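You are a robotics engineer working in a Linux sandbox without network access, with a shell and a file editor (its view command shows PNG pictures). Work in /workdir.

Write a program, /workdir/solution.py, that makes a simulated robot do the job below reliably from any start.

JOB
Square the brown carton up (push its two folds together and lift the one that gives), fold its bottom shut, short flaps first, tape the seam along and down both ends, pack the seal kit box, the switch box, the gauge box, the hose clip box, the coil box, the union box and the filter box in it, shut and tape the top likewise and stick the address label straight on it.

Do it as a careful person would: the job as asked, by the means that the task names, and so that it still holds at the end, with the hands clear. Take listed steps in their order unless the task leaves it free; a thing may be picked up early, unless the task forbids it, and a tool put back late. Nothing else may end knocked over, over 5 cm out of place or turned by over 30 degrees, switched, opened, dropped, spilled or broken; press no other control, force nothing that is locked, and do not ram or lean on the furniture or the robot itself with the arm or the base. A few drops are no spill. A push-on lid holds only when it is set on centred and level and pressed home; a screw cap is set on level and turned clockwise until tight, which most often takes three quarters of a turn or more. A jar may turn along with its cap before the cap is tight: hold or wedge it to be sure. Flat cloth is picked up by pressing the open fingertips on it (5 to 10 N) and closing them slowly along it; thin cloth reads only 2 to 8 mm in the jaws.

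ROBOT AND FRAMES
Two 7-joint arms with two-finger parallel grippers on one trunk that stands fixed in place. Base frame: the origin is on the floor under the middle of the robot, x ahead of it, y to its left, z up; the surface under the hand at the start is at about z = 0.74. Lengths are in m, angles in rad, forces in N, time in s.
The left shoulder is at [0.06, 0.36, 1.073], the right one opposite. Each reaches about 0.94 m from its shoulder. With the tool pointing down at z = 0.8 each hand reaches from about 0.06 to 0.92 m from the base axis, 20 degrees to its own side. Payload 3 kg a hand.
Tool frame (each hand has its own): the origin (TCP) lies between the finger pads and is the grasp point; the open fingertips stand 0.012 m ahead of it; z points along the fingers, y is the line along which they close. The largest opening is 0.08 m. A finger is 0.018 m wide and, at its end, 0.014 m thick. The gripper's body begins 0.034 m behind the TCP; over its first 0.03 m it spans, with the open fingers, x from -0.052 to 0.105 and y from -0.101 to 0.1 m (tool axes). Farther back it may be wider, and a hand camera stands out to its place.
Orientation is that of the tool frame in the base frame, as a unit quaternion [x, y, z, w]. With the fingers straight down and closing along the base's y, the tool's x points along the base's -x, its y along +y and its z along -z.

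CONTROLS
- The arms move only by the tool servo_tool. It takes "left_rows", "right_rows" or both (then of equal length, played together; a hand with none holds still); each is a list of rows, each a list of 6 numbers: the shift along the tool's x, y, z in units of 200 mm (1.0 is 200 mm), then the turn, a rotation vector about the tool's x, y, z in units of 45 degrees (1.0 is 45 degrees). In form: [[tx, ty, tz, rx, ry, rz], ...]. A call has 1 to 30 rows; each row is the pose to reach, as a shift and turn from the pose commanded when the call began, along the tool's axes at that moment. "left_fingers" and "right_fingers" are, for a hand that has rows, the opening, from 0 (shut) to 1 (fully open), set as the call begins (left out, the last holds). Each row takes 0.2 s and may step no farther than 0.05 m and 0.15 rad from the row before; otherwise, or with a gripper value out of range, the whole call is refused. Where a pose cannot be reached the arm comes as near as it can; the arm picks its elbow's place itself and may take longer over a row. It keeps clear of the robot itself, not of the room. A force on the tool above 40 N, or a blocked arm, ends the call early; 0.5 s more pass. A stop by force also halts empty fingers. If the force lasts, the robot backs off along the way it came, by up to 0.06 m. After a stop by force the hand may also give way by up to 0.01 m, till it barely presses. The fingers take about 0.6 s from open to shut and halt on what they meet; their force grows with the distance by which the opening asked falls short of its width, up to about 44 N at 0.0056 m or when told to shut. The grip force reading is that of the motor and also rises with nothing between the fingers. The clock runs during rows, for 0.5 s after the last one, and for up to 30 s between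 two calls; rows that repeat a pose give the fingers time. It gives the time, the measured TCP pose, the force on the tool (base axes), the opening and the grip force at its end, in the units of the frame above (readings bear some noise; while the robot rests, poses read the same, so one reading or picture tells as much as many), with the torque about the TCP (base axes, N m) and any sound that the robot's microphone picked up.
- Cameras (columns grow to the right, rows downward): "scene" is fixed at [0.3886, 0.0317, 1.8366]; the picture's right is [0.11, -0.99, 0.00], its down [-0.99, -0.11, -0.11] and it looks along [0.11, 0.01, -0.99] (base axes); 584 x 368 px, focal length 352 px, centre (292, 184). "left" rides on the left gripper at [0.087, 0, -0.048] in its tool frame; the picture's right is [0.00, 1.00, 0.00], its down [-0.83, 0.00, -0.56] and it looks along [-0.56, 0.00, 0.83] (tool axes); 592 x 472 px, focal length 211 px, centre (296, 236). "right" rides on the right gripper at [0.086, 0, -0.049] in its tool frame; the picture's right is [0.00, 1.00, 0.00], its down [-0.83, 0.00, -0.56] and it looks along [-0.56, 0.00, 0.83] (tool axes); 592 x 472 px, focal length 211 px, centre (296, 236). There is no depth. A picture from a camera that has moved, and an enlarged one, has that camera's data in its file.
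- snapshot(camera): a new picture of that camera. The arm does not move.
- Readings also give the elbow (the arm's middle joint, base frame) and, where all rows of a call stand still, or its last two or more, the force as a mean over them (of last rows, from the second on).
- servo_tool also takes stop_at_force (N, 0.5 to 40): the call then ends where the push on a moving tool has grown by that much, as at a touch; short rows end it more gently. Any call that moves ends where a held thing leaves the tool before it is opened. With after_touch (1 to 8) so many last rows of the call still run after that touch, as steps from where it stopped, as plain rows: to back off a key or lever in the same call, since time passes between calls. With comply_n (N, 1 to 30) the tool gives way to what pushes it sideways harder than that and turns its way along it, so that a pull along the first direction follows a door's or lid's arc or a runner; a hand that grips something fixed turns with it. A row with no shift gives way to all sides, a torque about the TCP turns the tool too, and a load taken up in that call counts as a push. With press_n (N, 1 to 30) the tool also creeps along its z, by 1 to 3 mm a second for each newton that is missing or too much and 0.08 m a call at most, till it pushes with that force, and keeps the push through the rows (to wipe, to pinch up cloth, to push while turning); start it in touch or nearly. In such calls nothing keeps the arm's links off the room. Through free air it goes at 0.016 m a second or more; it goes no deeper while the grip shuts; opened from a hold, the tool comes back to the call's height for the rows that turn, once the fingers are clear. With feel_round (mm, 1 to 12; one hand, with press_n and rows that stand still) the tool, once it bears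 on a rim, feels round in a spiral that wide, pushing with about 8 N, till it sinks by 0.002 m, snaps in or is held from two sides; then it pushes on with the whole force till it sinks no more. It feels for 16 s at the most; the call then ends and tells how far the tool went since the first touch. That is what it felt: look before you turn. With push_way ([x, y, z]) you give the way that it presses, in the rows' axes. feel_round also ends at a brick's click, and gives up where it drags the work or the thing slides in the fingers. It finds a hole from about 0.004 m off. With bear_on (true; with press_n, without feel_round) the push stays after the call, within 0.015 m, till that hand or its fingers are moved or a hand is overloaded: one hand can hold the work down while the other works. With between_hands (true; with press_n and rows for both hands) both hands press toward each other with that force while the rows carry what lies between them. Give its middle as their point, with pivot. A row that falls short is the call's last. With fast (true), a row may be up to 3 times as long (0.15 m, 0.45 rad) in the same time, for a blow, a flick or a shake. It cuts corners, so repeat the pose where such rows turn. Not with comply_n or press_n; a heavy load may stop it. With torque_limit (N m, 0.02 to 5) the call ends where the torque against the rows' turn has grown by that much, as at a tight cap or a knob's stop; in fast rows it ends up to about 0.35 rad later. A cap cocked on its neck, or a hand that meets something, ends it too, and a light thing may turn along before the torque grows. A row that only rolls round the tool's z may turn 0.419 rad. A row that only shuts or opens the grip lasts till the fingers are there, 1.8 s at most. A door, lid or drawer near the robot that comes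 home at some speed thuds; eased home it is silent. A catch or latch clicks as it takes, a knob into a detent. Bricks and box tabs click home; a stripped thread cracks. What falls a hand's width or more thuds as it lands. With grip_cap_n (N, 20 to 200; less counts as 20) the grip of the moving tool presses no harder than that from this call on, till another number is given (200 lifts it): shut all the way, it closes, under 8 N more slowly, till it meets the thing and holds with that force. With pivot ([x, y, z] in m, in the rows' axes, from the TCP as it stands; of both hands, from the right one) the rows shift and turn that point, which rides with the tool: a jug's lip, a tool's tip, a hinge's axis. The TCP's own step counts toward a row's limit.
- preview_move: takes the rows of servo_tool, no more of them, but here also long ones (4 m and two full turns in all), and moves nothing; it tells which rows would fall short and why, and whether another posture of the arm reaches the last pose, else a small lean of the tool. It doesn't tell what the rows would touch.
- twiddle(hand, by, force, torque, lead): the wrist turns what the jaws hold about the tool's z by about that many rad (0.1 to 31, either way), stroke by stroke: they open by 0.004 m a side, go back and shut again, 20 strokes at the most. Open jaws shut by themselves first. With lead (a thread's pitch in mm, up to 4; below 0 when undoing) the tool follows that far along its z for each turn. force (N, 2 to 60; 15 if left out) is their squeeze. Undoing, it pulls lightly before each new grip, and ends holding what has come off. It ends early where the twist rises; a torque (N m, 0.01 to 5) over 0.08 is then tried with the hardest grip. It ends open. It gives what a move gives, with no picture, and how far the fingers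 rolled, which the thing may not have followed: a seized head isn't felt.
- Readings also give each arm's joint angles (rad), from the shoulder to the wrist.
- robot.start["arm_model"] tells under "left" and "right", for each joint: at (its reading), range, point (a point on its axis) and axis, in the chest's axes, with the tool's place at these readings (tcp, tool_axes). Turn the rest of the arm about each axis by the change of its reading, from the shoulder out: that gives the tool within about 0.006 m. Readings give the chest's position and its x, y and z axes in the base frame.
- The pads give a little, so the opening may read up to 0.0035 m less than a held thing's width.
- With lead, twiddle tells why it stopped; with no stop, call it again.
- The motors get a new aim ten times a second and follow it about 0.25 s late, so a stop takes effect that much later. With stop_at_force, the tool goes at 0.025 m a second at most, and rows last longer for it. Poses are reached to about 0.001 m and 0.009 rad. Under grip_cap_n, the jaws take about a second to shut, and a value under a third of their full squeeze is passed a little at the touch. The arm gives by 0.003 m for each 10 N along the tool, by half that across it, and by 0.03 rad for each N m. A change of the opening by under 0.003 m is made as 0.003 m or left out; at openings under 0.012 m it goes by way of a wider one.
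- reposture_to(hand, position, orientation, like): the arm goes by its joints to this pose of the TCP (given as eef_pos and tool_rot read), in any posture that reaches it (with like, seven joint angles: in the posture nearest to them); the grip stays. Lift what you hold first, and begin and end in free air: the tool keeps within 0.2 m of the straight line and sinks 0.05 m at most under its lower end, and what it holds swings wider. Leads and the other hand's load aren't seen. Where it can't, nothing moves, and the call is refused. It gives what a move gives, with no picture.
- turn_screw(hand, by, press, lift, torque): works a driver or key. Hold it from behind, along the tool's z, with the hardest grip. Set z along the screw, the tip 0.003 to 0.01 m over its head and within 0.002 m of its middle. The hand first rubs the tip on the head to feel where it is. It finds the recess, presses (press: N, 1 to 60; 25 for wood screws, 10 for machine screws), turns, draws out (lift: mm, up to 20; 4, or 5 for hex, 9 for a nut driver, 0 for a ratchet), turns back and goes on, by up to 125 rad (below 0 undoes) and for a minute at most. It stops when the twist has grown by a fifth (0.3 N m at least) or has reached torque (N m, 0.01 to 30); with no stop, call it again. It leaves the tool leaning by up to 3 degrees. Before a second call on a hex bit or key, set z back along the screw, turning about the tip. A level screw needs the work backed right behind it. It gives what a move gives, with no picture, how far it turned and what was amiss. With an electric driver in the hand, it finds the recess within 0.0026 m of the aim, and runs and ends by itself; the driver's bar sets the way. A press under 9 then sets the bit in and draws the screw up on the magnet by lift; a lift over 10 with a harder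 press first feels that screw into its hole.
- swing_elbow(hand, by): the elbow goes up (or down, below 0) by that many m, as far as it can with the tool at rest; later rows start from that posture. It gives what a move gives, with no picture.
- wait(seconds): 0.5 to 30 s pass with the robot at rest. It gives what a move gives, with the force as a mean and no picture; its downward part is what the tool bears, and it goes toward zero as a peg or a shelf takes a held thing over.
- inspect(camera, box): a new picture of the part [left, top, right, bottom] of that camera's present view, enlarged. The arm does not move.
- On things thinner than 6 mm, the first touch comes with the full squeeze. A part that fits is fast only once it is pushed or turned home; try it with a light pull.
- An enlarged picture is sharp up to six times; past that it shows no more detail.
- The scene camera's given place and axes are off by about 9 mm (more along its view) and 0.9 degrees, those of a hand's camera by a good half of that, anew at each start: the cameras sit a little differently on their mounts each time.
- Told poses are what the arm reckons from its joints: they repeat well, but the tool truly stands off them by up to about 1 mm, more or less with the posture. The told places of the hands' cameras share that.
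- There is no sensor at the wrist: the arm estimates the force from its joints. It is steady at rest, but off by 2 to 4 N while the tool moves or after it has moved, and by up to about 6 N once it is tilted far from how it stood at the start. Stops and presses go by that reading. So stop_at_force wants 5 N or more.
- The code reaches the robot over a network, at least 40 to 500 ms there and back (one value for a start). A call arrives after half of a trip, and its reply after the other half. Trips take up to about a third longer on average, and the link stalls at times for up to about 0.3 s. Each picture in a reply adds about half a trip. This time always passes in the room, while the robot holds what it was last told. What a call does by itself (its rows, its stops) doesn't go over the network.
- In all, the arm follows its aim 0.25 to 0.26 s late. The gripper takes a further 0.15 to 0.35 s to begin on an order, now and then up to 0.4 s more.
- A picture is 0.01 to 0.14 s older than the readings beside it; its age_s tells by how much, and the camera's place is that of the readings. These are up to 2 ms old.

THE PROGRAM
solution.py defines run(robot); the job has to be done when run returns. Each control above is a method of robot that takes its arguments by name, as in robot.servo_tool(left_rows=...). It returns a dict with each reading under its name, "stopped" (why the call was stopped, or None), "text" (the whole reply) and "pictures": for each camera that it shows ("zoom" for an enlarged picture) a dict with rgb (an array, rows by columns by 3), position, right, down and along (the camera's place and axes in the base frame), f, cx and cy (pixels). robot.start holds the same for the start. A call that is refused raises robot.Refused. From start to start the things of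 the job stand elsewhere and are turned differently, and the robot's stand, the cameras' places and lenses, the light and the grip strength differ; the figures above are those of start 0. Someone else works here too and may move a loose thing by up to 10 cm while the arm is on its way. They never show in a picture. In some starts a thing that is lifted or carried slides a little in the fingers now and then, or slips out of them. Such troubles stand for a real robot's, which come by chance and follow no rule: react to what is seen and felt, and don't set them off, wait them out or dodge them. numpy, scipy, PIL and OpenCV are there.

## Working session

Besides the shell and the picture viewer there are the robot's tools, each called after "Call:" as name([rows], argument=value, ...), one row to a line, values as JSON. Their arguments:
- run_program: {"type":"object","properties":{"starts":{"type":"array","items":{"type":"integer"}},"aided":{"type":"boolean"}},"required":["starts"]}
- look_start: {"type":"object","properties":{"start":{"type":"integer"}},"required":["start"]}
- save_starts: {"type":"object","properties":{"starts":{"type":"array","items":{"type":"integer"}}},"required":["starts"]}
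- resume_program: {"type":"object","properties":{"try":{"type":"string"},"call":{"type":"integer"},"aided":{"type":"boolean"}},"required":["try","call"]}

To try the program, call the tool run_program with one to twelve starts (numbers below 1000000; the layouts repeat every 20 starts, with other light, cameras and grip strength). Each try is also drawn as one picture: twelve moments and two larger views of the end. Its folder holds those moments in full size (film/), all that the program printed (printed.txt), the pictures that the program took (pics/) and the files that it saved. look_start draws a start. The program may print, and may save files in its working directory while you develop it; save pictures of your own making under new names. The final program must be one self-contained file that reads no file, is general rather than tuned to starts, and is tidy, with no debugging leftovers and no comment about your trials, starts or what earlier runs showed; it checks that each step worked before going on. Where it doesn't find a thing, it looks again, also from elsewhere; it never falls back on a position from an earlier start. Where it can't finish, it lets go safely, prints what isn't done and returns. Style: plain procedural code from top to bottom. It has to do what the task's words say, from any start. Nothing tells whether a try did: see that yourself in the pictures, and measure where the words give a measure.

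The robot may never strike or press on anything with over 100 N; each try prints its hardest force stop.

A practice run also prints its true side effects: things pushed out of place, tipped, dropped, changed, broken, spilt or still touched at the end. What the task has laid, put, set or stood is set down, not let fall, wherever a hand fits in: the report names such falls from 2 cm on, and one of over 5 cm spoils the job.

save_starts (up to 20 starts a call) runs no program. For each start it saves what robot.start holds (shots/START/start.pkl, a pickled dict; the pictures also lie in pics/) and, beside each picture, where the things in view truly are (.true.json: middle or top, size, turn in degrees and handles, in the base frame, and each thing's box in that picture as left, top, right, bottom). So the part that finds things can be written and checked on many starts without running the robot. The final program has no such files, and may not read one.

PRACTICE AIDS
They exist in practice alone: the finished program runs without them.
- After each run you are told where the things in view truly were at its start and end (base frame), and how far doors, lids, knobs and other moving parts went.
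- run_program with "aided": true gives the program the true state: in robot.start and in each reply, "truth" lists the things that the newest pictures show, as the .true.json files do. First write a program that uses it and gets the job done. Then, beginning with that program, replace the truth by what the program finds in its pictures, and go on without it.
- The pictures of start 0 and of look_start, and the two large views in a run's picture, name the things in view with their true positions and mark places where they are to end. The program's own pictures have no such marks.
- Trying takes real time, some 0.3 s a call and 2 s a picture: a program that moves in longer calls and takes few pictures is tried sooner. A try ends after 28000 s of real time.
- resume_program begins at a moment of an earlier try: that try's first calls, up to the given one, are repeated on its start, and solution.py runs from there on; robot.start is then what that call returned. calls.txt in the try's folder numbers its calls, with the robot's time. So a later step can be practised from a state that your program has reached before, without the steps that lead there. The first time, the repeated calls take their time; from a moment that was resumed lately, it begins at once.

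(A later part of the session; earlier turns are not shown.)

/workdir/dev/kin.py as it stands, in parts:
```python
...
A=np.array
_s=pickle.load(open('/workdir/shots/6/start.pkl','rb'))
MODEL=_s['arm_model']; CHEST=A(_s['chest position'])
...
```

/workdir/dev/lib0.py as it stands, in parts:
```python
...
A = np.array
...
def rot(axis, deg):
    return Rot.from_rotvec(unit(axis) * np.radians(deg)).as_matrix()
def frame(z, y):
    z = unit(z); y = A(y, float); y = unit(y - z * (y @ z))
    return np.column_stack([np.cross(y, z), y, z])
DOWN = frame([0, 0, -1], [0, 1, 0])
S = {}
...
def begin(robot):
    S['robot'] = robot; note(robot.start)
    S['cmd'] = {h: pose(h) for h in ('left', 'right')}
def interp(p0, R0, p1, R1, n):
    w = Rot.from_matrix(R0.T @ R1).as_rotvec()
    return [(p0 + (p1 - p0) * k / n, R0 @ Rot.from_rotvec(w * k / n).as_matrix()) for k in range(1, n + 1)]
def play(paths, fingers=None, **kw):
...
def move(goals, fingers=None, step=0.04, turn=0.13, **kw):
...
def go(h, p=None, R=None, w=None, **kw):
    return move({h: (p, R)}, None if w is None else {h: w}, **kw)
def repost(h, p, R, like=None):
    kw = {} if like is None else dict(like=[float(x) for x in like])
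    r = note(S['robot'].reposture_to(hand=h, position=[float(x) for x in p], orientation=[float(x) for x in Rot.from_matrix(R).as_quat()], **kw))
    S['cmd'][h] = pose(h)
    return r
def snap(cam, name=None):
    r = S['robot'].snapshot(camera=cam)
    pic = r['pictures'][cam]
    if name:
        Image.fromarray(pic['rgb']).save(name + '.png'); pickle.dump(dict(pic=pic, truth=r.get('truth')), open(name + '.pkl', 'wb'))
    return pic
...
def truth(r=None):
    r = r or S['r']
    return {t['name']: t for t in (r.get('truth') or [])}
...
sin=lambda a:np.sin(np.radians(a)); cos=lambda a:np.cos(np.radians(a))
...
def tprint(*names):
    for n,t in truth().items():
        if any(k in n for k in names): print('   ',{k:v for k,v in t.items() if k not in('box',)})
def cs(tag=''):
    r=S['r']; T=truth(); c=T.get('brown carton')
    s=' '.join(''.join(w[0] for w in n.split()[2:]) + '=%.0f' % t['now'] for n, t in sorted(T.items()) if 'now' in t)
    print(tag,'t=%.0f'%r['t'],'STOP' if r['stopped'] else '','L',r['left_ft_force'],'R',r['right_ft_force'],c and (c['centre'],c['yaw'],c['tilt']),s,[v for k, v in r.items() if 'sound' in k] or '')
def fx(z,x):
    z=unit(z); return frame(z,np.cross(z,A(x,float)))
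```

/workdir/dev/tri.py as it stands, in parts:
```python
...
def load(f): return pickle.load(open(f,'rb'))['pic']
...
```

Call:
resume_program(try="019_start15", call=23, aided=true)

```text
start 15: the program crashed; ended at 53 s after 5 calls; force stops 0; side effects: spares carton right is still touched; picture: runs/020_start15/film.png
truly, at the start (base frame, m): brown carton middle [0.56, -0.115, 0.742], turned -90.0 degrees; seal kit box middle [0.443, 0.269, 0.752], turned -68.0 degrees; brown carton inside top [0.515, -0.115, 0.828], turned -90.0 degrees; switch box middle [0.666, 0.285, 0.754], turned -169.0 degrees; gauge box middle [0.53, 0.206, 0.758], turned 104.0 degrees; hose clip box middle [0.724, 0.108, 0.755], turned -52.0 degrees; coil box middle [0.743, 0.205, 0.76], turned 144.0 degrees; union box middle [0.534, 0.112, 0.753], turned -128.0 degrees; filter box middle [0.737, 0.017, 0.759], turned 18.0 degrees; address label middle [0.79, -0.4, 0.815], turned -90.0 degrees; brown carton back wall middle [0.56, -0.285, 0.752], turned to 178.0 degrees (shut 90.0, open 0.0); brown carton back bottom flap middle [0.466, -0.285, 0.752], turned to 0.0 degrees (shut 90.0, open 0.0); brown carton back top flap middle [0.654, -0.285, 0.752], turned to 0.0 degrees (shut 90.0, open 0.0); brown carton front bottom flap middle [0.466, -0.115, 0.742], turned to 0.0 degrees (shut 90.0, open 0.0); brown carton left wall middle [0.56, -0.08, 0.749], turned to 2.0 degrees (shut 90.0, open 0.0); brown carton left bottom flap middle [0.47, -0.08, 0.749], turned to 0.0 degrees (shut 90.0, open 0.0)
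truly, at the end (base frame, m): seal kit box middle [0.443, 0.269, 0.752], turned -68.0 degrees; switch box middle [0.666, 0.285, 0.754], turned -169.0 degrees; gauge box middle [0.53, 0.206, 0.758], turned 104.0 degrees; hose clip box middle [0.724, 0.108, 0.755], turned -52.0 degrees; coil box middle [0.743, 0.205, 0.76], turned 144.0 degrees; union box middle [0.534, 0.112, 0.753], turned -128.0 degrees; filter box middle [0.737, 0.017, 0.759], turned 18.0 degrees; address label middle [0.79, -0.4, 0.815], turned -90.0 degrees; brown carton right wall middle [0.559, -0.406, 0.828], turned to 85.2 degrees (shut 90.0, open 0.0); brown carton left wall middle [0.561, -0.163, 0.829], turned to 85.2 degrees (shut 90.0, open 0.0); brown carton right top flap middle [0.649, -0.407, 0.828], turned to -0.0 degrees (shut 90.0, open 0.0); brown carton right bottom flap middle [0.469, -0.406, 0.828], turned to -0.0 degrees (shut 90.0, open 0.0); brown carton back wall middle [0.56, -0.292, 0.915], turned to 94.8 degrees (shut 90.0, open 0.0); brown carton left bottom flap middle [0.471, -0.162, 0.829], turned to 0.0 degrees (shut 90.0, open 0.0); brown carton left top flap middle [0.651, -0.164, 0.829], turned to 0.0 degrees (shut 90.0, open 0.0); brown carton back top flap middle [0.654, -0.292, 0.915], turned to 0.0 degrees (shut 90.0, open 0.0)
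truly, parts that move: brown carton back wall turns from 90 (shut) to 0 (open) degrees: 178 at the start, 45 to 178 on the way, 94.8 at the end; brown carton back bottom flap turns from 90 (shut) to 0 (open) degrees: 0 at the start, 0 to 0 on the way, 0 at the end; brown carton back top flap turns from 90 (shut) to 0 (open) degrees: 0 at the start, 0 to 0 on the way, 0 at the end; brown carton front bottom flap turns from 90 (shut) to 0 (open) degrees: 0 at the start, 0 to 0 on the way, 0 at the end; brown carton left wall turns from 90 (shut) to 0 (open) degrees: 2 at the start, 2 to 85.2 on the way, 85.2 at the end; brown carton left bottom flap turns from 90 (shut) to 0 (open) degrees: 0 at the start, 0 to 0 on the way, 0 at the end; brown carton right wall turns from 90 (shut) to 0 (open) degrees: 113.8 at the start, 83 to 135 on the way, 85.2 at the end; brown carton right top flap turns from 90 (shut) to 0 (open) degrees: -0 at the start, -0 to -0 on the way, -0 at the end
 t=47.0 stop: None
    left [0.5611, -0.111, 1.0179] F [0.2, 2.1, -2.5] T [-0.33, -0.21, -0.08] w 0.05 g 0.0 q [-0.321, 1.541, 1.323, 1.4, -2.658, -0.552, -2.044]
    right [0.5607, -0.4679, 1.0175] F [-0.4, -0.6, -2.3] T [0.33, 0.15, -0.1] w 0.05 g 0.0 q [-0.414, 0.517, -0.229, 1.878, 1.161, 2.058, 0.623]
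  off left  [0.001  0.0214 0.0766] 0.01
  off right  [ 0.0001 -0.0099  0.0371] 0.004
pre t=49  L [1.2, 1.0, -2.7] R [-1.0, 0.2, -1.1] ([0.56, -0.278, 0.742], -91.0, 0) bw=97 lbf=-0 ltf=-0 lw=83 rbf=-0 rtf=-0 rw=83 
  off left  [0.0005 0.0384 0.0702] 0.023
  off right  [-0.0001 -0.0249  0.0296] 0.006
near t=50  L [0.7, 2.0, -2.7] R [-1.7, -0.5, 0.7] ([0.56, -0.278, 0.742], -91.0, 0) bw=96 lbf=-0 ltf=-0 lw=84 rbf=-0 rtf=-0 rw=84 
  off left  [-0.0004  0.0278  0.0439] 0.026
  off right  [-0.0001 -0.019   0.0163] 0.001
Traceback (most recent call last):
  File "solution.py", line 142, in run
    move(hands(C,0,0.1205),step=0.002); cs('squeeze'); snap('scene','c0')
    ~~~~^^^^^^^^^^^^^^^^^^^^^^^^^^^^^^
  File "solution.py", line 69, in move
    return play({h: interp(*S['cmd'][h], *G[h], n) for h in G}, fingers, **kw)
  File "solution.py", line 49, in play
    r = note(S['robot'].servo_tool(**args))
             ~~~~~~~~~~~~~~~~~~~~~^^^^^^^^
Refused: row 1 steps farther than a row can; nothing moved
```

```bash
cd /workdir; cat > dev/layouts.py <<'E'
import json,glob,numpy as np,cv2
def things(k):
    T={}
    for f in glob.glob('shots/%d/pics/*.true.json'%k):
        for t in json.load(open(f))['things']: T[t['name']]=t
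    return T
if __name__=='__main__':
  tiles=[]
  for k in range(20):
    T=things(k); im=np.full((300,440,3),255,np.uint8)
    P=lambda x,y:(int((0.6-y)*330),int((1.05-x)*330))
    def rect(c,s,yaw,col,fill=False):
        a=np.radians(yaw);u=np.array([np.cos(a),np.sin(a)]);v=np.array([-u[1],u[0]])
        pts=np.array([P(*(np.array(c[:2])+i*u*s[0]/2+j*v*s[1]/2)) for i,j in[(1,1),(1,-1),(-1,-1),(-1,1)]])
        cv2.fillPoly(im,[pts],col) if fill else cv2.polylines(im,[pts],True,col,1)
    for x in np.arange(0.2,1.05,0.1): cv2.line(im,P(x,0.6),P(x,-0.75),(225,225,225) if abs(x-.5)>.01 else (150,150,150))
    for y in np.arange(-0.7,0.61,0.1): cv2.line(im,P(0.1,y),P(1.05,y),(225,225,225) if abs(y)>.01 else (150,150,150))
    c=T.get('brown carton')
    if c:
        a=np.radians(c['yaw']);u=np.array([np.cos(a),np.sin(a)])
        rect(np.array(c['centre'][:2])+0.085*u,[0.41,0.27],c['yaw'],(60,120,180))
    for n,t in T.items():
        if n.endswith('box'): rect(t['centre'],t['size'],t['yaw'],(0,140,0),True)
        if n in('address label','label feeder'): rect(t['centre'],t['size'],t['yaw'],(0,0,0))
        if 'gun' in n: rect(t['centre'],t['size'],t['yaw'],(200,0,0))
    cv2.putText(im,str(k),(5,20),0,0.7,(0,0,255),2); tiles.append(im)
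    print(k,c and (c['centre'][:2],c['yaw']),[(n[:5],T[n]['centre'][:2],T[n]['yaw']) for n in ('address label','blue tape gun') if n in T],sum(n.endswith('box') for n in T),[n for n in T if not n.endswith('box') and 'carton' not in n and n not in('address label','blue tape gun','label feeder')])
  cv2.imwrite('/tmp/m.png',np.vstack([np.hstack(tiles[i:i+4]) for i in range(0,20,4)]))
E
python dev/layouts.py
```

```text
0 ([0.652, -0.065], -94.0) [('addre', [0.816, -0.339], -92.0)] 7 []
1 ([0.503, -0.036], -105.0) [('addre', [0.707, -0.284], -75.0)] 7 []
2 ([0.61, -0.165], -90.0) [('addre', [0.84, -0.45], -90.0), ('blue ', [0.629, -0.603], 5.0)] 7 []
3 ([0.5, -0.174], -75.0) [('addre', [0.778, -0.44], -74.0)] 7 []
4 ([0.5, -0.016], -95.0) [('addre', [0.875, -0.305], -85.0)] 7 []
5 ([0.46, -0.065], -90.0) [('addre', [0.69, -0.35], -90.0)] 7 ['leaflet']
6 ([0.56, -0.015], -90.0) [('addre', [0.79, -0.3], -90.0), ('blue ', [0.579, -0.453], 5.0)] 7 []
7 ([0.61, 0.035], -90.0) [('addre', [0.84, -0.25], -90.0), ('blue ', [0.629, -0.403], 5.0)] 7 []
8 ([0.537, -0.027], -102.0) [('addre', [0.751, -0.283], -82.0)] 7 []
9 ([0.557, -0.121], -101.0) [('addre', [0.821, -0.4], -115.0)] 7 []
10 ([0.399, -0.126], -70.0) [('addre', [0.798, -0.362], -125.0)] 7 ['leaflet']
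11 ([0.37, -0.113], -87.0) [('addre', [0.737, -0.365], -82.0)] 7 []
12 ([0.673, -0.098], -83.0) [('addre', [0.909, -0.309], -98.0)] 7 []
13 ([0.492, -0.05], -104.0) [('addre', [0.69, -0.3], -90.0)] 7 ['leaflet']
14 ([0.553, 0.011], -91.0) [('addre', [0.914, -0.21], -103.0), ('blue ', [0.579, -0.403], 5.0)] 7 []
15 ([0.56, -0.115], -90.0) [('addre', [0.79, -0.4], -90.0)] 7 []
16 ([0.52, -0.071], -90.0) [('addre', [0.745, -0.258], -104.0)] 7 []
17 ([0.61, 0.035], -90.0) [('addre', [0.84, -0.25], -90.0), ('blue ', [0.629, -0.403], 5.0)] 7 []
18 ([0.5, -0.057], -96.0) [('addre', [0.781, -0.317], -102.0)] 7 []
19 ([0.56, -0.115], -90.0) [('addre', [0.79, -0.4], -90.0)] 7 []
```

View /tmp/m.png

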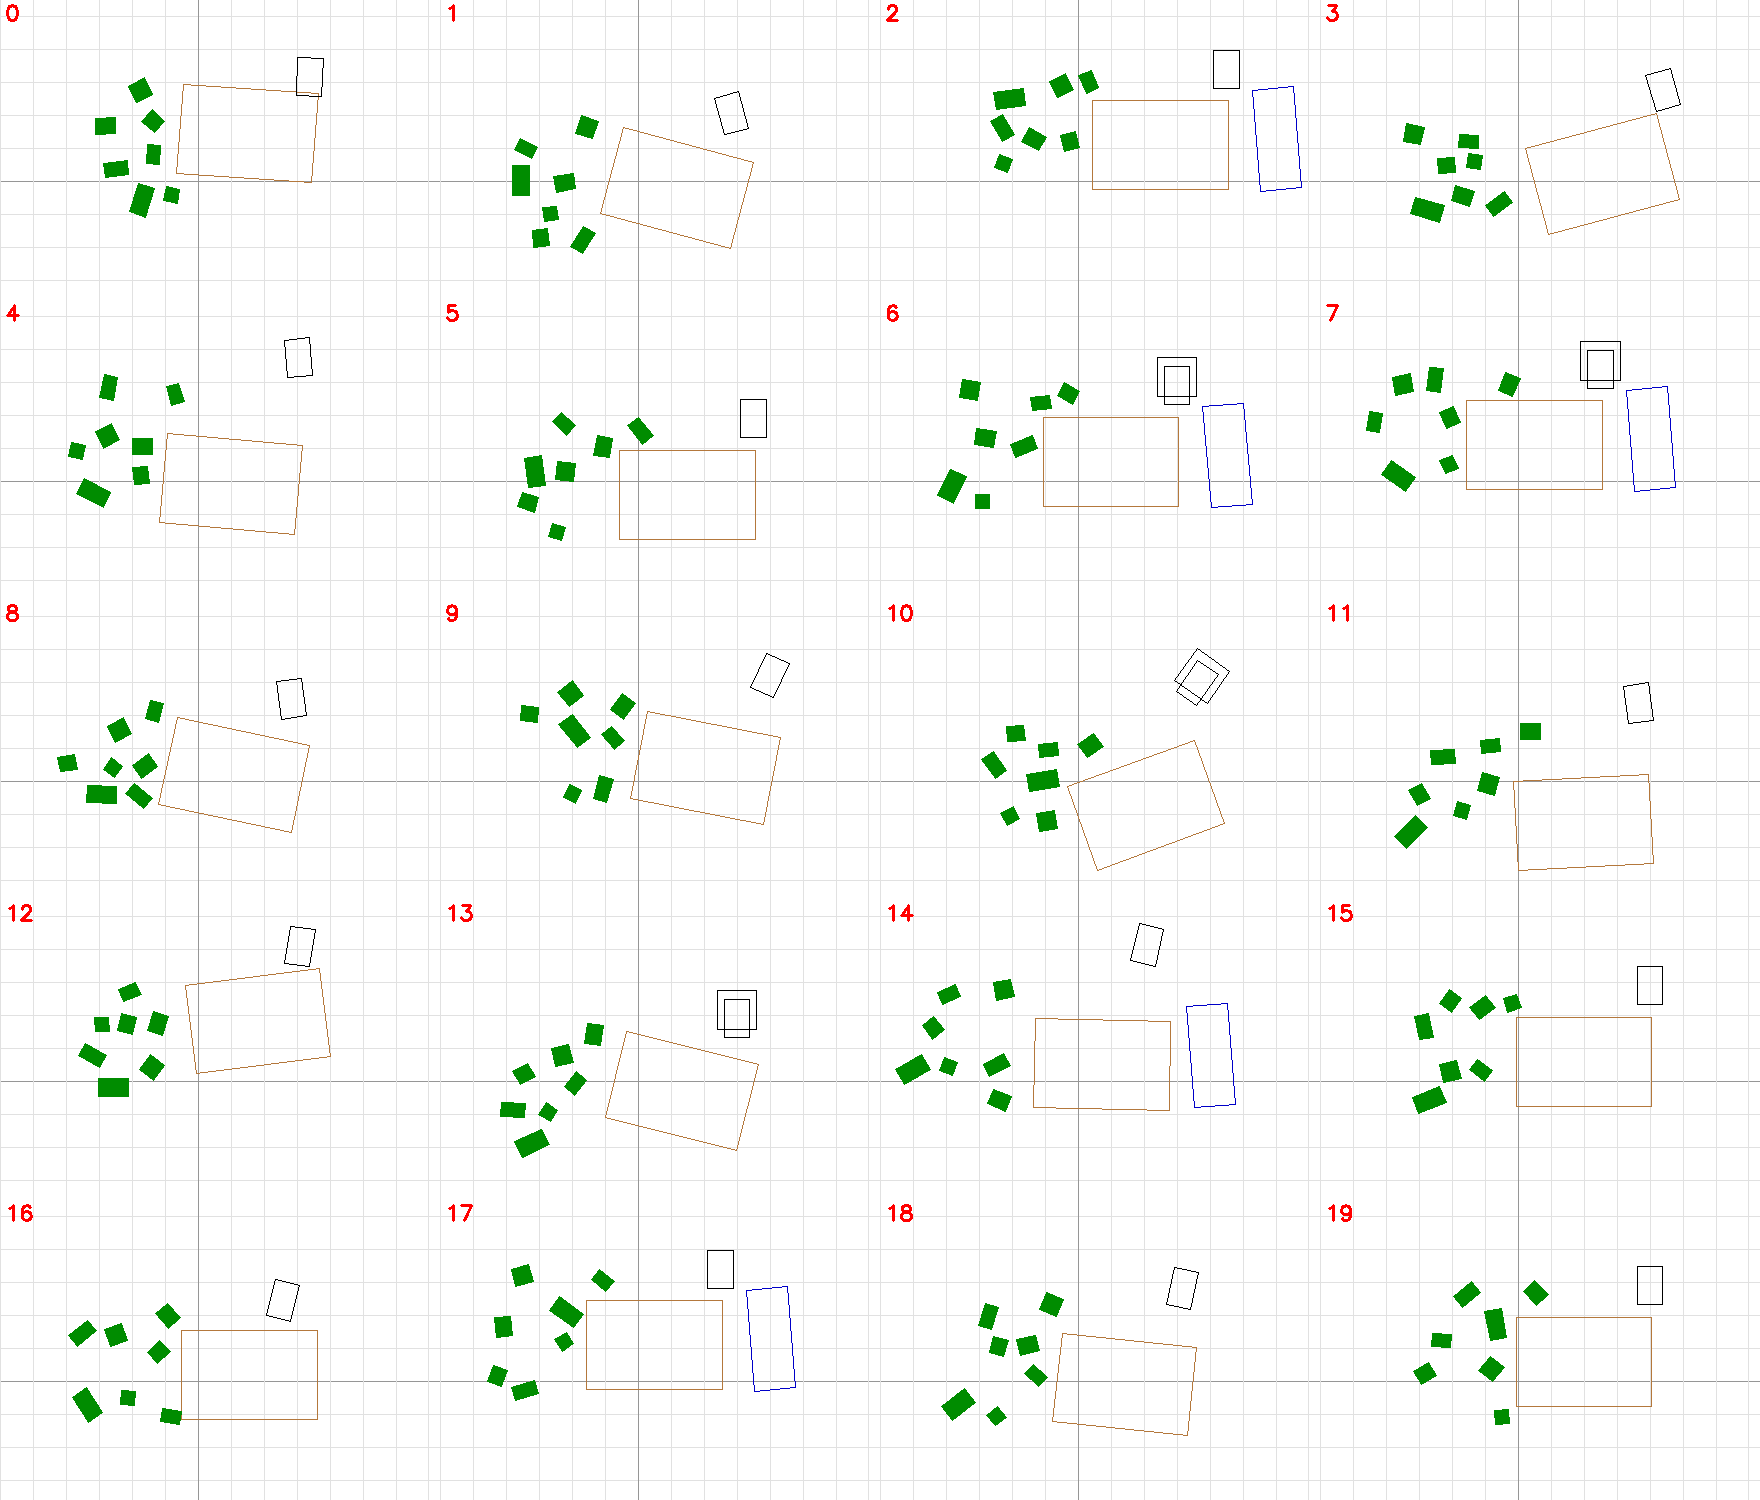

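```bash
cd /workdir; cat > dev/kinlib.py <<'E'
def rod(a,t):
    K=A([[0,-a[2],a[1]],[a[2],0,-a[0]],[-a[1],a[0],0]]); return np.eye(3)+np.sin(t)*K+(1-np.cos(t))*K@K
ARM={}
def load_arms(start):
    chest=A(start['chest position'])
    for h,m in start['arm_model'].items():
        ax=A(m['axis']); ax=ax/np.linalg.norm(ax,axis=1)[:,None]
        ARM[h]=(A(m['at']),A(m['range']),A(m['point'])+chest,ax,A(m['tcp'])+chest,Rot.from_matrix(A(m['tool_axes']).T).as_matrix())
def fk(h,q):
    at,rng,pt,ax,tcp,T=ARM[h]
    R=np.eye(3); t=np.zeros(3); P=[];W=[]
    for i in range(7):
        P.append(R@pt[i]+t); W.append(R@ax[i])
        Ri=rod(ax[i],q[i]-at[i]); t=t+R@(pt[i]-Ri@pt[i]); R=R@Ri
    p=R@tcp+t; P=A(P);W=A(W)
    return p,R@T,np.vstack([np.cross(W,p-P).T,W.T]),P
def ik(h,p,R,q0,it=60,pull=0.15):
    rng=ARM[h][1]; q=A(q0,float); mid=rng.mean(1); half=(rng[:,1]-rng[:,0])/2
    for k in range(it):
        pc,Rc,J,_=fk(h,q)
        e=np.r_[p-pc,0.3*Rot.from_matrix(R@Rc.T).as_rotvec()]; J=J*A([1,1,1,.3,.3,.3])[:,None]
        Ji=J.T@np.linalg.inv(J@J.T+1e-4*np.eye(6))
        dq=Ji@e
        if k<it-6: dq=dq-(np.eye(7)-Ji@J)@(pull*(3*((q-mid)/half)**5+q*A([0,0,1,0,0,0,0])))
        dq*=min(1,0.3/(np.abs(dq).max()+1e-9))
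        q=np.clip(q+dq,rng[:,0],rng[:,1])
    pc,Rc,J,_=fk(h,q)
    return q,np.linalg.norm(p-pc)+0.3*np.linalg.norm(Rot.from_matrix(R@Rc.T).as_rotvec())
def margin(h,q):
    rng=ARM[h][1]; return float(np.minimum(q-rng[:,0],rng[:,1]-q).min())
def postures(h,p,R):
    out=[]
    for q5 in (0,1.5,-1.5):
        for q7 in (-2.5,-0.8,1.0):
            q,e=ik(h,A(p),R,[0.3,0.3,0,2,q5,1.2,q7])
            if e<0.002 and not any(np.abs(q-o).max()<0.3 for o in out): out.append(q)
    return sorted(out,key=lambda q:-min(margin(h,q),0.5)+0.1*abs(q[2])+0.05*abs(q[4]))
def follow(h,q,poses,n=10):
    out=[]
    for p,R in poses:
        p0,R0,_,_=fk(h,q); worst=0; m=9
        for pk,Rk in interp(p0,R0,A(p),R,n):
            q,e=ik(h,pk,Rk,q,it=10); worst=max(worst,e); m=min(m,margin(h,q))
        out.append((q.copy(),worst,m))
    return out
def jump(h,p,R):
    qs=postures(h,p,R)
    print('  jump',h,np.round(p,3),[np.round(q,2).tolist() for q in qs[:1]])
    return repost(h,p,R,qs[0] if qs else None)
E
cat > dev/off.py <<'E'
exec(open('/workdir/dev/lib0.py').read()); exec(open('/workdir/dev/kinlib.py').read())
load_arms(pickle.load(open('/workdir/shots/6/start.pkl','rb')))
np.set_printoptions(precision=2,suppress=True,linewidth=170)
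def rep(h,poses,all=False):
    for q0 in postures(h,*poses[0])[:3 if all else 1]:
        print(h,'start',q0,round(margin(h,q0),2))
        for (q,e,m),(p,R) in zip(follow(h,q0,poses[1:]),poses[1:]): print('    ',A(p),q,'err',round(e,3),'m',round(m,2),'elbow',fk(h,q)[3][3],'wrist',fk(h,q)[3][4])
E
python - <<'E'
exec(open('/workdir/dev/off.py').read())
import time
for yc in (-0.05,-0.25):
  for h,s in (('left',1),('right',-1)):
    P=[(A([0.55,yc+s*0.11,z]),rot([0,1,0],a)@fx([0,-s,0],[0,0,1])) for z,a in [(1.05,0),(0.87,0),(0.98,0),(0.98,90),(0.87,90),(0.98,90),(0.98,0),(0.98,-90)]]
    t=time.time(); rep(h,P); print(time.time()-t)
E
```

```text
left start [0.18 0.19 0.03 2.27 1.73 1.44 0.66] 0.76
     [0.55 0.06 0.87] [0.14 0.63 0.07 2.14 1.73 1.47 0.36] err 0.0 m 0.77 elbow [0.31 0.32 1.28] wrist [0.52 0.27 0.95]
     [0.55 0.06 0.98] [0.15 0.35 0.06 2.25 1.74 1.45 0.53] err 0.0 m 0.79 elbow [0.24 0.33 1.34] wrist [0.51 0.27 1.06]
     [0.55 0.06 0.98] [0.09 0.35 0.12 2.25 1.72 1.43 2.08] err 0.007 m 0.0 elbow [0.24 0.33 1.34] wrist [0.51 0.27 1.06]
     [0.55 0.06 0.87] [0.03 0.64 0.18 2.14 1.69 1.41 1.92] err 0.0 m 0.02 elbow [0.31 0.34 1.28] wrist [0.52 0.27 0.95]
     [0.55 0.06 0.98] [0.04 0.35 0.18 2.25 1.71 1.41 2.08] err 0.006 m 0.0 elbow [0.25 0.34 1.34] wrist [0.51 0.27 1.06]
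     [0.55 0.06 0.98] [0.15 0.35 0.06 2.25 1.74 1.45 0.53] err 0.0 m 0.15 elbow [0.24 0.33 1.34] wrist [0.51 0.27 1.06]
     [0.55 0.06 0.98] [ 0.17  0.35  0.04  2.25  1.74  1.45 -1.04] err 0.0 m 0.79 elbow [0.24 0.33 1.34] wrist [0.51 0.27 1.06]
0.2997610569000244
right start [-0.03  0.17  0.01  2.31  1.56  1.58  0.66] 0.73
     [ 0.55 -0.16  0.87] [-0.05  0.61  0.03  2.18  1.54  1.56  0.35] err 0.0 m 0.73 elbow [ 0.31 -0.37  1.28] wrist [ 0.52 -0.37  0.95]
     [ 0.55 -0.16  0.98] [-0.05  0.33  0.03  2.28  1.55  1.57  0.53] err 0.0 m 0.75 elbow [ 0.24 -0.37  1.35] wrist [ 0.51 -0.37  1.06]
     [ 0.55 -0.16  0.98] [-0.03  0.33  0.02  2.28  1.55  1.57  2.08] err 0.007 m 0.0 elbow [ 0.24 -0.36  1.35] wrist [ 0.51 -0.37  1.06]
     [ 0.55 -0.16  0.87] [-0.04  0.61  0.02  2.18  1.55  1.57  1.92] err 0.0 m 0.02 elbow [ 0.31 -0.37  1.28] wrist [ 0.52 -0.37  0.95]
     [ 0.55 -0.16  0.98] [-0.03  0.33  0.02  2.28  1.55  1.57  2.08] err 0.007 m 0.0 elbow [ 0.24 -0.36  1.35] wrist [ 0.51 -0.37  1.06]
     [ 0.55 -0.16  0.98] [-0.04  0.33  0.02  2.28  1.55  1.57  0.53] err 0.0 m 0.15 elbow [ 0.24 -0.36  1.35] wrist [ 0.51 -0.37  1.06]
     [ 0.55 -0.16  0.98] [-0.04  0.33  0.03  2.28  1.55  1.57 -1.04] err 0.0 m 0.75 elbow [ 0.24 -0.37  1.35] wrist [ 0.51 -0.37  1.06]
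0.2900371551513672
left start [0.49 0.39 0.12 1.97 2.   1.14 0.67] 0.87
     [ 0.55 -0.14  0.87] [0.41 0.78 0.18 1.85 2.01 1.21 0.4 ] err 0.0 m 0.84 elbow [0.31 0.23 1.24] wrist [0.52 0.07 0.95]
     [ 0.55 -0.14  0.98] [0.43 0.53 0.17 1.95 2.   1.16 0.55] err 0.0 m 0.86 elbow [0.26 0.25 1.3 ] wrist [0.5  0.07 1.05]
     [ 0.55 -0.14  0.98] [0.22 0.57 0.42 1.94 1.93 1.07 2.08] err 0.003 m 0.0 elbow [0.28 0.28 1.3 ] wrist [0.51 0.07 1.06]
     [ 0.55 -0.14  0.87] [0.13 0.85 0.5  1.84 1.86 1.04 1.92] err 0.0 m 0.02 elbow [0.34 0.28 1.23] wrist [0.52 0.07 0.95]
     [ 0.55 -0.14  0.98] [0.09 0.6  0.56 1.94 1.89 1.01 2.07] err 0.0 m 0.01 elbow [0.29 0.29 1.29] wrist [0.51 0.07 1.06]
     [ 0.55 -0.14  0.98] [0.43 0.53 0.18 1.95 2.   1.16 0.55] err 0.0 m 0.16 elbow [0.26 0.25 1.3 ] wrist [0.5  0.07 1.06]
     [ 0.55 -0.14  0.98] [ 0.48  0.53  0.11  1.95  2.02  1.18 -1.01] err 0.0 m 0.84 elbow [0.26 0.25 1.31] wrist [0.5  0.07 1.05]
0.29610466957092285
right start [-0.44  0.28 -0.01  2.14  1.23  1.86  0.67] 0.9
     [ 0.55 -0.36  0.87] [-0.43  0.69  0.01  2.02  1.18  1.74  0.4 ] err 0.0 m 0.9 elbow [ 0.3  -0.47  1.26] wrist [ 0.52 -0.57  0.95]
     [ 0.55 -0.36  0.98] [-0.44  0.43  0.    2.12  1.2   1.81  0.55] err 0.0 m 0.92 elbow [ 0.25 -0.45  1.33] wrist [ 0.5  -0.57  1.05]
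     [ 0.55 -0.36  0.98] [-0.26  0.44 -0.19  2.11  1.25  1.87  2.08] err 0.008 m 0.0 elbow [ 0.26 -0.43  1.33] wrist [ 0.51 -0.57  1.06]
     [ 0.55 -0.36  0.87] [-0.18  0.71 -0.26  2.01  1.28  1.88  1.93] err 0.0 m 0.02 elbow [ 0.32 -0.43  1.26] wrist [ 0.52 -0.57  0.95]
     [ 0.55 -0.36  0.98] [-0.17  0.45 -0.29  2.11  1.27  1.9   2.08] err 0.005 m 0.0 elbow [ 0.26 -0.42  1.32] wrist [ 0.51 -0.57  1.06]
     [ 0.55 -0.36  0.98] [-0.42  0.43 -0.01  2.12  1.21  1.81  0.55] err 0.0 m 0.15 elbow [ 0.25 -0.45  1.33] wrist [ 0.5  -0.57  1.06]
     [ 0.55 -0.36  0.98] [-0.47  0.43  0.03  2.12  1.2   1.8  -1.02] err 0.0 m 0.92 elbow [ 0.25 -0.45  1.33] wrist [ 0.5  -0.57  1.05]
0.29514551162719727
```

```bash
cd /workdir; cat > dev/steps.py <<'E'
Z=A([0,0,1.])
def square(c,yaw,goal):
    """c front wall centre, goal = (x,y) of the squared sleeve's front wall centre"""
    RX = frame([0,0,-1],[1,0,0])
    def place(a,P):
        k=np.clip((a-15)/55,0,1)
        Q=rot(Z,(yaw+90)*(1-k)); o=A([c[0],c[1],0])*(1-k)+A([goal[0],goal[1],0])*k
        return o+Q@P[0],Q@P[1]
    # local: origin front wall centre; left fold y=+0.12; right fold y=-0.12-0.17cos(a)
    def right(a, pre, tilt=0):
        R = rot([1,0,0],-tilt)@DOWN
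        q = A([0, -0.12-0.17*cos(a)+pre*0.00043-0.0035*sin(a), 0.7495+0.17*(sin(a)-sin(2))])
        return place(a,(q-R@A([0,0.0125,0.0055]), R))
    def left(a, pre):
        p = A([0,0.129-pre*0.00043,0.7526+0.001*min(1,max(0,(a-10)/10))])
        if a>48:
            s=0.066
            q=lambda a:A([0,-s*cos(a)+0.0035*sin(a),s*sin(a)+0.0035*cos(a)])
            p=p+q(a)-q(48)
        return place(a,(p,RX))
    up=lambda P,h:(P[0]+[0,0,h],P[1])
    move({'left':up(left(2,-8),0.07),'right':up(right(2,-8),0.07)},{'left':0,'right':0})
    move({'left':up(left(2,-8),0.008),'right':up(right(2,-8),0.008)},step=0.02)
    move({'left':left(2,-8),'right':right(2,-8)},step=0.002)
    move({'left':left(2,25),'right':right(2,25)},step=0.003); cs('sq')
    pre=lambda a:np.interp(a,[2,10,20,40],[25,25,8,3])
    for a0,a1 in [(2,10),(10,20),(20,45),(45,65),(65,86)]:
        aa=np.linspace(a0,a1,7)[1:]
        play({'left':[left(a,pre(a)) for a in aa],'right':[right(a,pre(a)) for a in aa]}); cs(a1)
    move({'right':right(86,3,20)},turn=0.08)
    def body(a,tilt,down):
        R=rot([1,0,0],-tilt)@DOWN
        return place(a,(A([0, -0.12-0.17*cos(86)+0.0895+0.17*(cos(86)-cos(a)), 0.747+0.17*sin(a)-down])-R@A([0,0.095,-0.034]),R))
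    move({'right':body(86,28,0.013)},step=0.003,turn=0.04); cs('press')
    go('left', S['cmd']['left'][0]+[0,0.04,0.06]);go('left', S['cmd']['left'][0]+[0,0.17,0.2]); cs('left away')
    tl=lambda a:np.interp(a,[100,125],[28,35]); dn=lambda a:np.interp(a,[100,140],[0.013,0.005])
    for a0,a1 in [(86,115),(115,133)]:
        play({'right':[body(a,tl(a),dn(a)) for a in np.linspace(a0,a1,9)[1:]]}); cs(a1)
    play({'right':[body(a,35,-0.003) for a in np.linspace(133,85,10)[1:]]}); cs('back')
    go('right', S['cmd']['right'][0]+[0,-0.03,0.03],step=0.01)
    go('right', S['cmd']['right'][0]+[0,-0.08,0.1]); cs('free')
def clamp(C,a,half):
    Q=rot([0,1,0],a)
    return {'left':(C+[0,half-0.012,0],Q@fx([0,-1,0],[0,0,1])),'right':(C-[0,half-0.012,0],Q@fx([0,1,0],[0,0,1]))}
def stand(c,goal):
    C=A([c[0],c[1]-0.008,0.873])
    for h,P in clamp(C+[0,0,0.15],-20,0.2).items(): jump(h,*P)
    move(clamp(C,-20,0.15),{'left':0.05,'right':0.05}); cs('pre')
    move(clamp(C,-20,0.130),step=0.01)
    move(clamp(C,-20,0.1205),step=0.002); cs('squeeze')
    G=A([goal[0]+0.045,goal[1],0])
    move(clamp(C+[0,0,0.04],-20,0.1205),step=0.01); cs('lift')
    move(clamp(G+Z*0.98,-20,0.1205),step=0.02)
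    move(clamp(G+Z*0.96,70,0.1205),turn=0.1); cs('turned')
    move(clamp(G+Z*0.888,70,0.1205),step=0.02); cs('low')
    move(clamp(G+Z*0.875,70,0.1205),step=0.002); cs('down')
    move(clamp(G+Z*0.875,70,0.15),step=0.005); cs('free')
    move(clamp(G+Z*1.05,70,0.2))
E
cat > dev/p9.py <<'E'
def run(robot):
    begin(robot); load_arms(robot.start)
    c=truth()['brown carton']
    square(c['centre'],c['yaw'],(0.55,-0.12))
    snap('scene','c0'); cs(); tprint('carton')
    stand((0.55,-0.12),(0.55,-0.12))
    snap('scene','c2'); cs(); tprint('carton')
E
cat > dev/mk.sh <<'E'
cd /workdir; cat dev/lib0.py dev/kinlib.py dev/steps.py dev/$1.py > solution.py
E
sh dev/mk.sh p9
```

```text
(no output)
```

Call:
run_program(starts=[15], aided=true)

```text
start 15: the program ran to its end; ended at 58 s after 32 calls; force stops 0; side effects: none; picture: runs/021_start15/film.png
truly, at the start (base frame, m): brown carton middle [0.56, -0.115, 0.742], turned -90.0 degrees; seal kit box middle [0.443, 0.269, 0.752], turned -68.0 degrees; brown carton inside top [0.515, -0.115, 0.828], turned -90.0 degrees; switch box middle [0.666, 0.285, 0.754], turned -169.0 degrees; gauge box middle [0.53, 0.206, 0.758], turned 104.0 degrees; hose clip box middle [0.724, 0.108, 0.755], turned -52.0 degrees; coil box middle [0.743, 0.205, 0.76], turned 144.0 degrees; union box middle [0.534, 0.112, 0.753], turned -128.0 degrees; filter box middle [0.737, 0.017, 0.759], turned 18.0 degrees; address label middle [0.79, -0.4, 0.815], turned -90.0 degrees; brown carton back wall middle [0.56, -0.285, 0.752], turned to 178.0 degrees (shut 90.0, open 0.0); brown carton back bottom flap middle [0.466, -0.285, 0.752], turned to 0.0 degrees (shut 90.0, open 0.0); brown carton back top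 flap middle [0.654, -0.285, 0.752], turned to 0.0 degrees (shut 90.0, open 0.0); brown carton front bottom flap middle [0.466, -0.115, 0.742], turned to 0.0 degrees (shut 90.0, open 0.0); brown carton left wall middle [0.56, -0.08, 0.749], turned to 2.0 degrees (shut 90.0, open 0.0); brown carton left bottom flap middle [0.47, -0.08, 0.749], turned to 0.0 degrees (shut 90.0, open 0.0)
truly, at the end (base frame, m): brown carton middle [0.572, -0.017, 0.742], turned -96.0 degrees; seal kit box middle [0.443, 0.269, 0.752], turned -68.0 degrees; brown carton inside top [0.527, -0.013, 0.828], turned -96.0 degrees; switch box middle [0.666, 0.285, 0.754], turned -169.0 degrees; gauge box middle [0.53, 0.206, 0.758], turned 104.0 degrees; hose clip box middle [0.727, 0.114, 0.755], turned -48.0 degrees; coil box middle [0.743, 0.205, 0.76], turned 144.0 degrees; union box middle [0.538, 0.143, 0.753], turned -120.0 degrees; filter box middle [0.741, 0.017, 0.759], turned 11.0 degrees; brown carton left wall middle [0.576, 0.023, 0.774], turned to 19.5 degrees (shut 90.0, open 0.0); brown carton back top flap middle [0.649, -0.186, 0.802], turned to 0.2 degrees (shut 90.0, open 0.0); brown carton back wall middle [0.556, -0.176, 0.802], turned to 160.5 degrees (shut 90.0, open 0.0); brown carton left top flap middle [0.665, 0.014, 0.774], turned to 0.0 degrees (shut 90.0, open 0.0); brown carton right top flap middle [0.641, -0.226, 0.77], turned to -0.0 degrees (shut 90.0, open 0.0); brown carton left bottom flap middle [0.486, 0.032, 0.774], turned to 0.0 degrees (shut 90.0, open 0.0); brown carton right wall middle [0.551, -0.217, 0.77], turned to 19.5 degrees (shut 90.0, open 0.0)
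truly, parts that move: brown carton back wall turns from 90 (shut) to 0 (open) degrees: 178 at the start, 46 to 178 on the way, 160.5 at the end; brown carton back bottom flap turns from 90 (shut) to 0 (open) degrees: 0 at the start, 0 to 0 on the way, 0 at the end; brown carton back top flap turns from 90 (shut) to 0 (open) degrees: 0 at the start, 0 to 0.2 on the way, 0.2 at the end; brown carton front bottom flap turns from 90 (shut) to 0 (open) degrees: 0 at the start, 0 to 0.1 on the way, 0.1 at the end; brown carton left wall turns from 90 (shut) to 0 (open) degrees: 2 at the start, 2 to 134 on the way, 19.5 at the end; brown carton left bottom flap turns from 90 (shut) to 0 (open) degrees: 0 at the start, 0 to 0 on the way, 0 at the end; brown carton left top flap turns from 90 (shut) to 0 (open) degrees: 0 at the start, 0 to 0 on the way, 0 at the end; brown carton front top flap turns from 90 (shut) to 0 (open) degrees: 0 at the start, 0 to 0.1 on the way, 0.1 at the end
, 0.2] ([0.567, -0.045, 0.742], -95.0, 0) bw=144 lbf=0 lw=36 rbf=-0 rtf=-0 rw=36 
squeeze t=45  L [0.8, 3.3, -2.0] R [-1.6, -3.2, -0.3] ([0.573, -0.018, 0.742], -96.0, 0) bw=144 lbf=0 lw=36 rbf=-0 rtf=-0 rw=36 
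lift t=46  L [0.7, 1.7, -1.9] R [-0.9, -1.2, -2.9] ([0.573, -0.018, 0.742], -96.0, 0) bbf=0 btf=0 bw=144 lbf=0 lw=36 rw=36 
turned t=52  L [0.7, 2.6, -2.8] R [-1.1, -0.2, 0.6] ([0.573, -0.018, 0.742], -96.0, 0) btf=0 bw=144 ltf=0 lw=36 rtf=-0 rw=36 
low t=53  L [1.3, 3.0, -1.3] R [-0.9, -0.6, 0.1] ([0.573, -0.017, 0.749], -96.0, 3) btf=0 bw=163 ltf=0 lw=17 rtf=-0 rw=17 
down t=55  L [1.3, 1.7, -1.0] R [-1.5, -0.4, 0.0] ([0.572, -0.017, 0.751], -96.0, 4) btf=0 bw=166 ltf=0 lw=14 rtf=-0 rw=14 
free t=57  L [0.5, 2.0, -0.9] R [-1.3, 0.1, -0.7] ([0.572, -0.017, 0.747], -96.0, 2) btf=0 bw=168 ltf=0 lw=12 rtf=-0 rw=12 
 t=58  L [0.6, 2.8, -3.8] R [-0.9, -0.1, -1.6] ([0.572, -0.017, 0.742], -96.0, 0) btf=0 bw=160 lbf=0 ltf=0 lw=20 rtf=-0 
    {'name': 'brown carton', 'centre': [0.572, -0.017, 0.742], 'size': [0.24, 0.101, 0.004], 'yaw': -96.0, 'tilt': 0, 'foot_top_z': [0.74, 0.743]}
    {'name': 'brown carton inside', 'top': [0.527, -0.013, 0.828], 'size': [0.228, 0.158], 'yaw': -96.0}
    {'name': 'brown carton left wall', 'centre': [0.576, 0.023, 0.774], 'moves': 'turns', 'axis': [-0.99, 0.1, 0.0], 'pivot': [0.568, -0.057, 0.801], 'now': 19.5, 'shut_open': [90.0, 0.0]}
    {'name': 'brown carton back top flap', 'centre': [0.649, -0.186, 0.802], 'handles': [[0.684, -0.189, 0.802]], 'moves': 'turns', 'axis': [0.1, 0.99, 0.0], 'pivot': [0.606, -0.182, 0.802], 'now': 0.2, 'shut_open': [90.0, 0.0]}
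    {'name': 'brown carton back wall', 'centre': [0.556, -0.176, 0.802], 'moves': 'turns', 'axis': [-0.99, 0.1, 0.0], 'pivot': [0.543, -0.296, 0.8], 'now': 160.5, 'shut_open': [90.0, 0.0]}
    {'name': 'brown carton left top flap', 'centre': [0.665, 0.014, 0.774], 'handles': [[0.7, 0.011, 0.774]], 'moves': 'turns', 'axis': [0.1, 0.94, -0.33], 'pivot': [0.622, 0.019, 0.774], 'now': 0.0, 'shut_open': [90.0, 0.0]}
    {'name': 'brown carton right top flap', 'centre': [0.641, -0.226, 0.77], 'handles': [[0.676, -0.229, 0.77]], 'moves': 'turns', 'axis': [-0.1, -0.94, 0.33], 'pivot': [0.598, -0.221, 0.77], 'now': -0.0, 'shut_open': [90.0, 0.0]}
    {'name': 'brown carton left bottom flap', 'centre': [0.486, 0.032, 0.774], 'handles': [[0.449, 0.01, 0.783]], 'moves': 'turns', 'axis': [-0.1, -0.94, 0.33], 'pivot': [0.529, 0.028, 0.774], 'now': 0.0, 'shut_open': [90.0, 0.0]}
```

```bash
cd /workdir; head -22 runs/021_start15/printed.txt
```

```text
sq t=8  L [0.1, 27.5, 4.0] R [1.0, -21.6, 5.0] ([0.56, -0.115, 0.742], -90.0, 0) bw=178 ftf=0 lbf=0 ltf=0 lw=2 
10 t=10  L [0.2, 27.5, 3.6] R [-2.9, -21.7, -0.1] ([0.56, -0.115, 0.742], -90.0, 0) bw=170 ftf=0 lbf=0 ltf=0 lw=10 
20 t=11  L [0.6, 12.2, -1.4] R [-1.3, -6.2, -1.3] ([0.56, -0.116, 0.742], -90.0, 0) bw=161 fbf=0 lbf=0 ltf=0 lw=19 
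45 t=13  L [0.5, 8.9, -1.3] R [-0.1, -4.7, -0.1] ([0.556, -0.118, 0.742], -90.0, 0) bw=136 fbf=0 ftf=0 lbf=0 ltf=0 lw=44 
65 t=15  L [0.3, 7.3, 1.2] R [-0.5, -4.9, -0.7] ([0.553, -0.114, 0.742], -91.0, 0) bbf=0 btf=0 bw=118 lbf=0 ltf=0 lw=62 
86 t=17  L [0.5, 10.8, 4.4] R [-0.8, -6.6, 5.1] ([0.552, -0.114, 0.742], -91.0, 0) bbf=0 btf=0 bw=97 lbf=0 ltf=0 lw=83 
press t=20  L [1.9, 9.8, 2.5] R [-4.6, -7.1, 18.5] ([0.552, -0.114, 0.742], -91.0, 0) bbf=0 btf=0 bw=97 lbf=0 ltf=0 lw=83 
left away t=23  L [1.9, 1.4, -2.7] R [-4.3, -2.6, 17.7] ([0.552, -0.114, 0.742], -91.0, 0) bbf=0 btf=0 bw=96 fbf=0 ftf=0 lw=84 
115 t=25  L [1.1, 1.4, -2.3] R [0.0, 2.3, 10.7] ([0.552, -0.114, 0.742], -91.0, 0) bbf=0 btf=0 bw=66 fbf=0 ftf=0 lw=114 
133 t=28  L [1.3, 1.9, -2.5] R [-1.6, 0.5, 4.3] ([0.55, -0.122, 0.742], -91.0, 0) bbf=0 btf=0 bw=46 fbf=0 ftf=0 lw=134 
back t=30  L [1.0, 1.9, -2.9] R [-1.4, 3.2, -0.1] ([0.55, -0.122, 0.742], -91.0, 0) bbf=0 btf=0 bw=114 fbf=0 ftf=0 lw=66 
free t=33  L [0.9, 2.2, -2.9] R [-0.8, 2.3, -0.5] ([0.55, -0.122, 0.742], -91.0, 0) bbf=0 btf=0 bw=115 lbf=0 lw=65 
 t=33  L [0.9, 2.2, -2.9] R [-0.8, 2.3, -0.5] ([0.55, -0.122, 0.742], -91.0, 0) bbf=0 btf=0 bw=115 lbf=0 lw=65 
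    {'name': 'brown carton', 'centre': [0.55, -0.122, 0.742], 'size': [0.24, 0.101, 0.004], 'yaw': -91.0, 'tilt': 0, 'foot_top_z': [0.74, 0.743]}
    {'name': 'brown carton inside', 'top': [0.505, -0.121, 0.828], 'size': [0.228, 0.158], 'yaw': -91.0}
    {'name': 'brown carton back wall', 'centre': [0.549, -0.192, 0.9], 'moves': 'turns', 'axis': [-1.0, 0.01, 0.0], 'pivot': [0.548, -0.312, 0.898], 'now': 114.6, 'shut_open': [90.0, 0.0]}
    {'name': 'brown carton back top flap', 'centre': [0.643, -0.193, 0.9], 'handles': [[0.678, -0.194, 0.9]], 'moves': 'turns', 'axis': [0.01, 1.0, 0.0], 'pivot': [0.6, -0.193, 0.9], 'now': 0.0, 'shut_open': [90.0, 0.0]}
    {'name': 'brown carton back bottom flap', 'centre': [0.455, -0.191, 0.9], 'handles': [[0.42, -0.23, 0.9]], 'moves': 'turns', 'axis': [-0.01, -1.0, 0.0], 'pivot': [0.498, -0.192, 0.9], 'now': 0.0, 'shut_open': [90.0, 0.0]}
    {'name': 'brown carton left wall', 'centre': [0.551, -0.035, 0.822], 'moves': 'turns', 'axis': [-1.0, 0.01, 0.0], 'pivot': [0.551, -0.072, 0.898], 'now': 65.4, 'shut_open': [90.0, 0.0]}
    {'name': 'brown carton left bottom flap', 'centre': [0.461, -0.034, 0.822], 'handles': [[0.426, -0.045, 0.847]], 'moves': 'turns', 'axis': [-0.01, -0.42, 0.91], 'pivot': [0.504, -0.035, 0.822], 'now': 0.0, 'shut_open': [90.0, 0.0]}
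  jump left [0.55  0.06  1.023] [[0.18, 0.25, 0.03, 2.27, 1.74, 1.44, 0.26]]
  jump right [ 0.55  -0.316  1.023] [[-0.36, 0.3, 0.0, 2.2, 1.28, 1.78, 0.27]]
```

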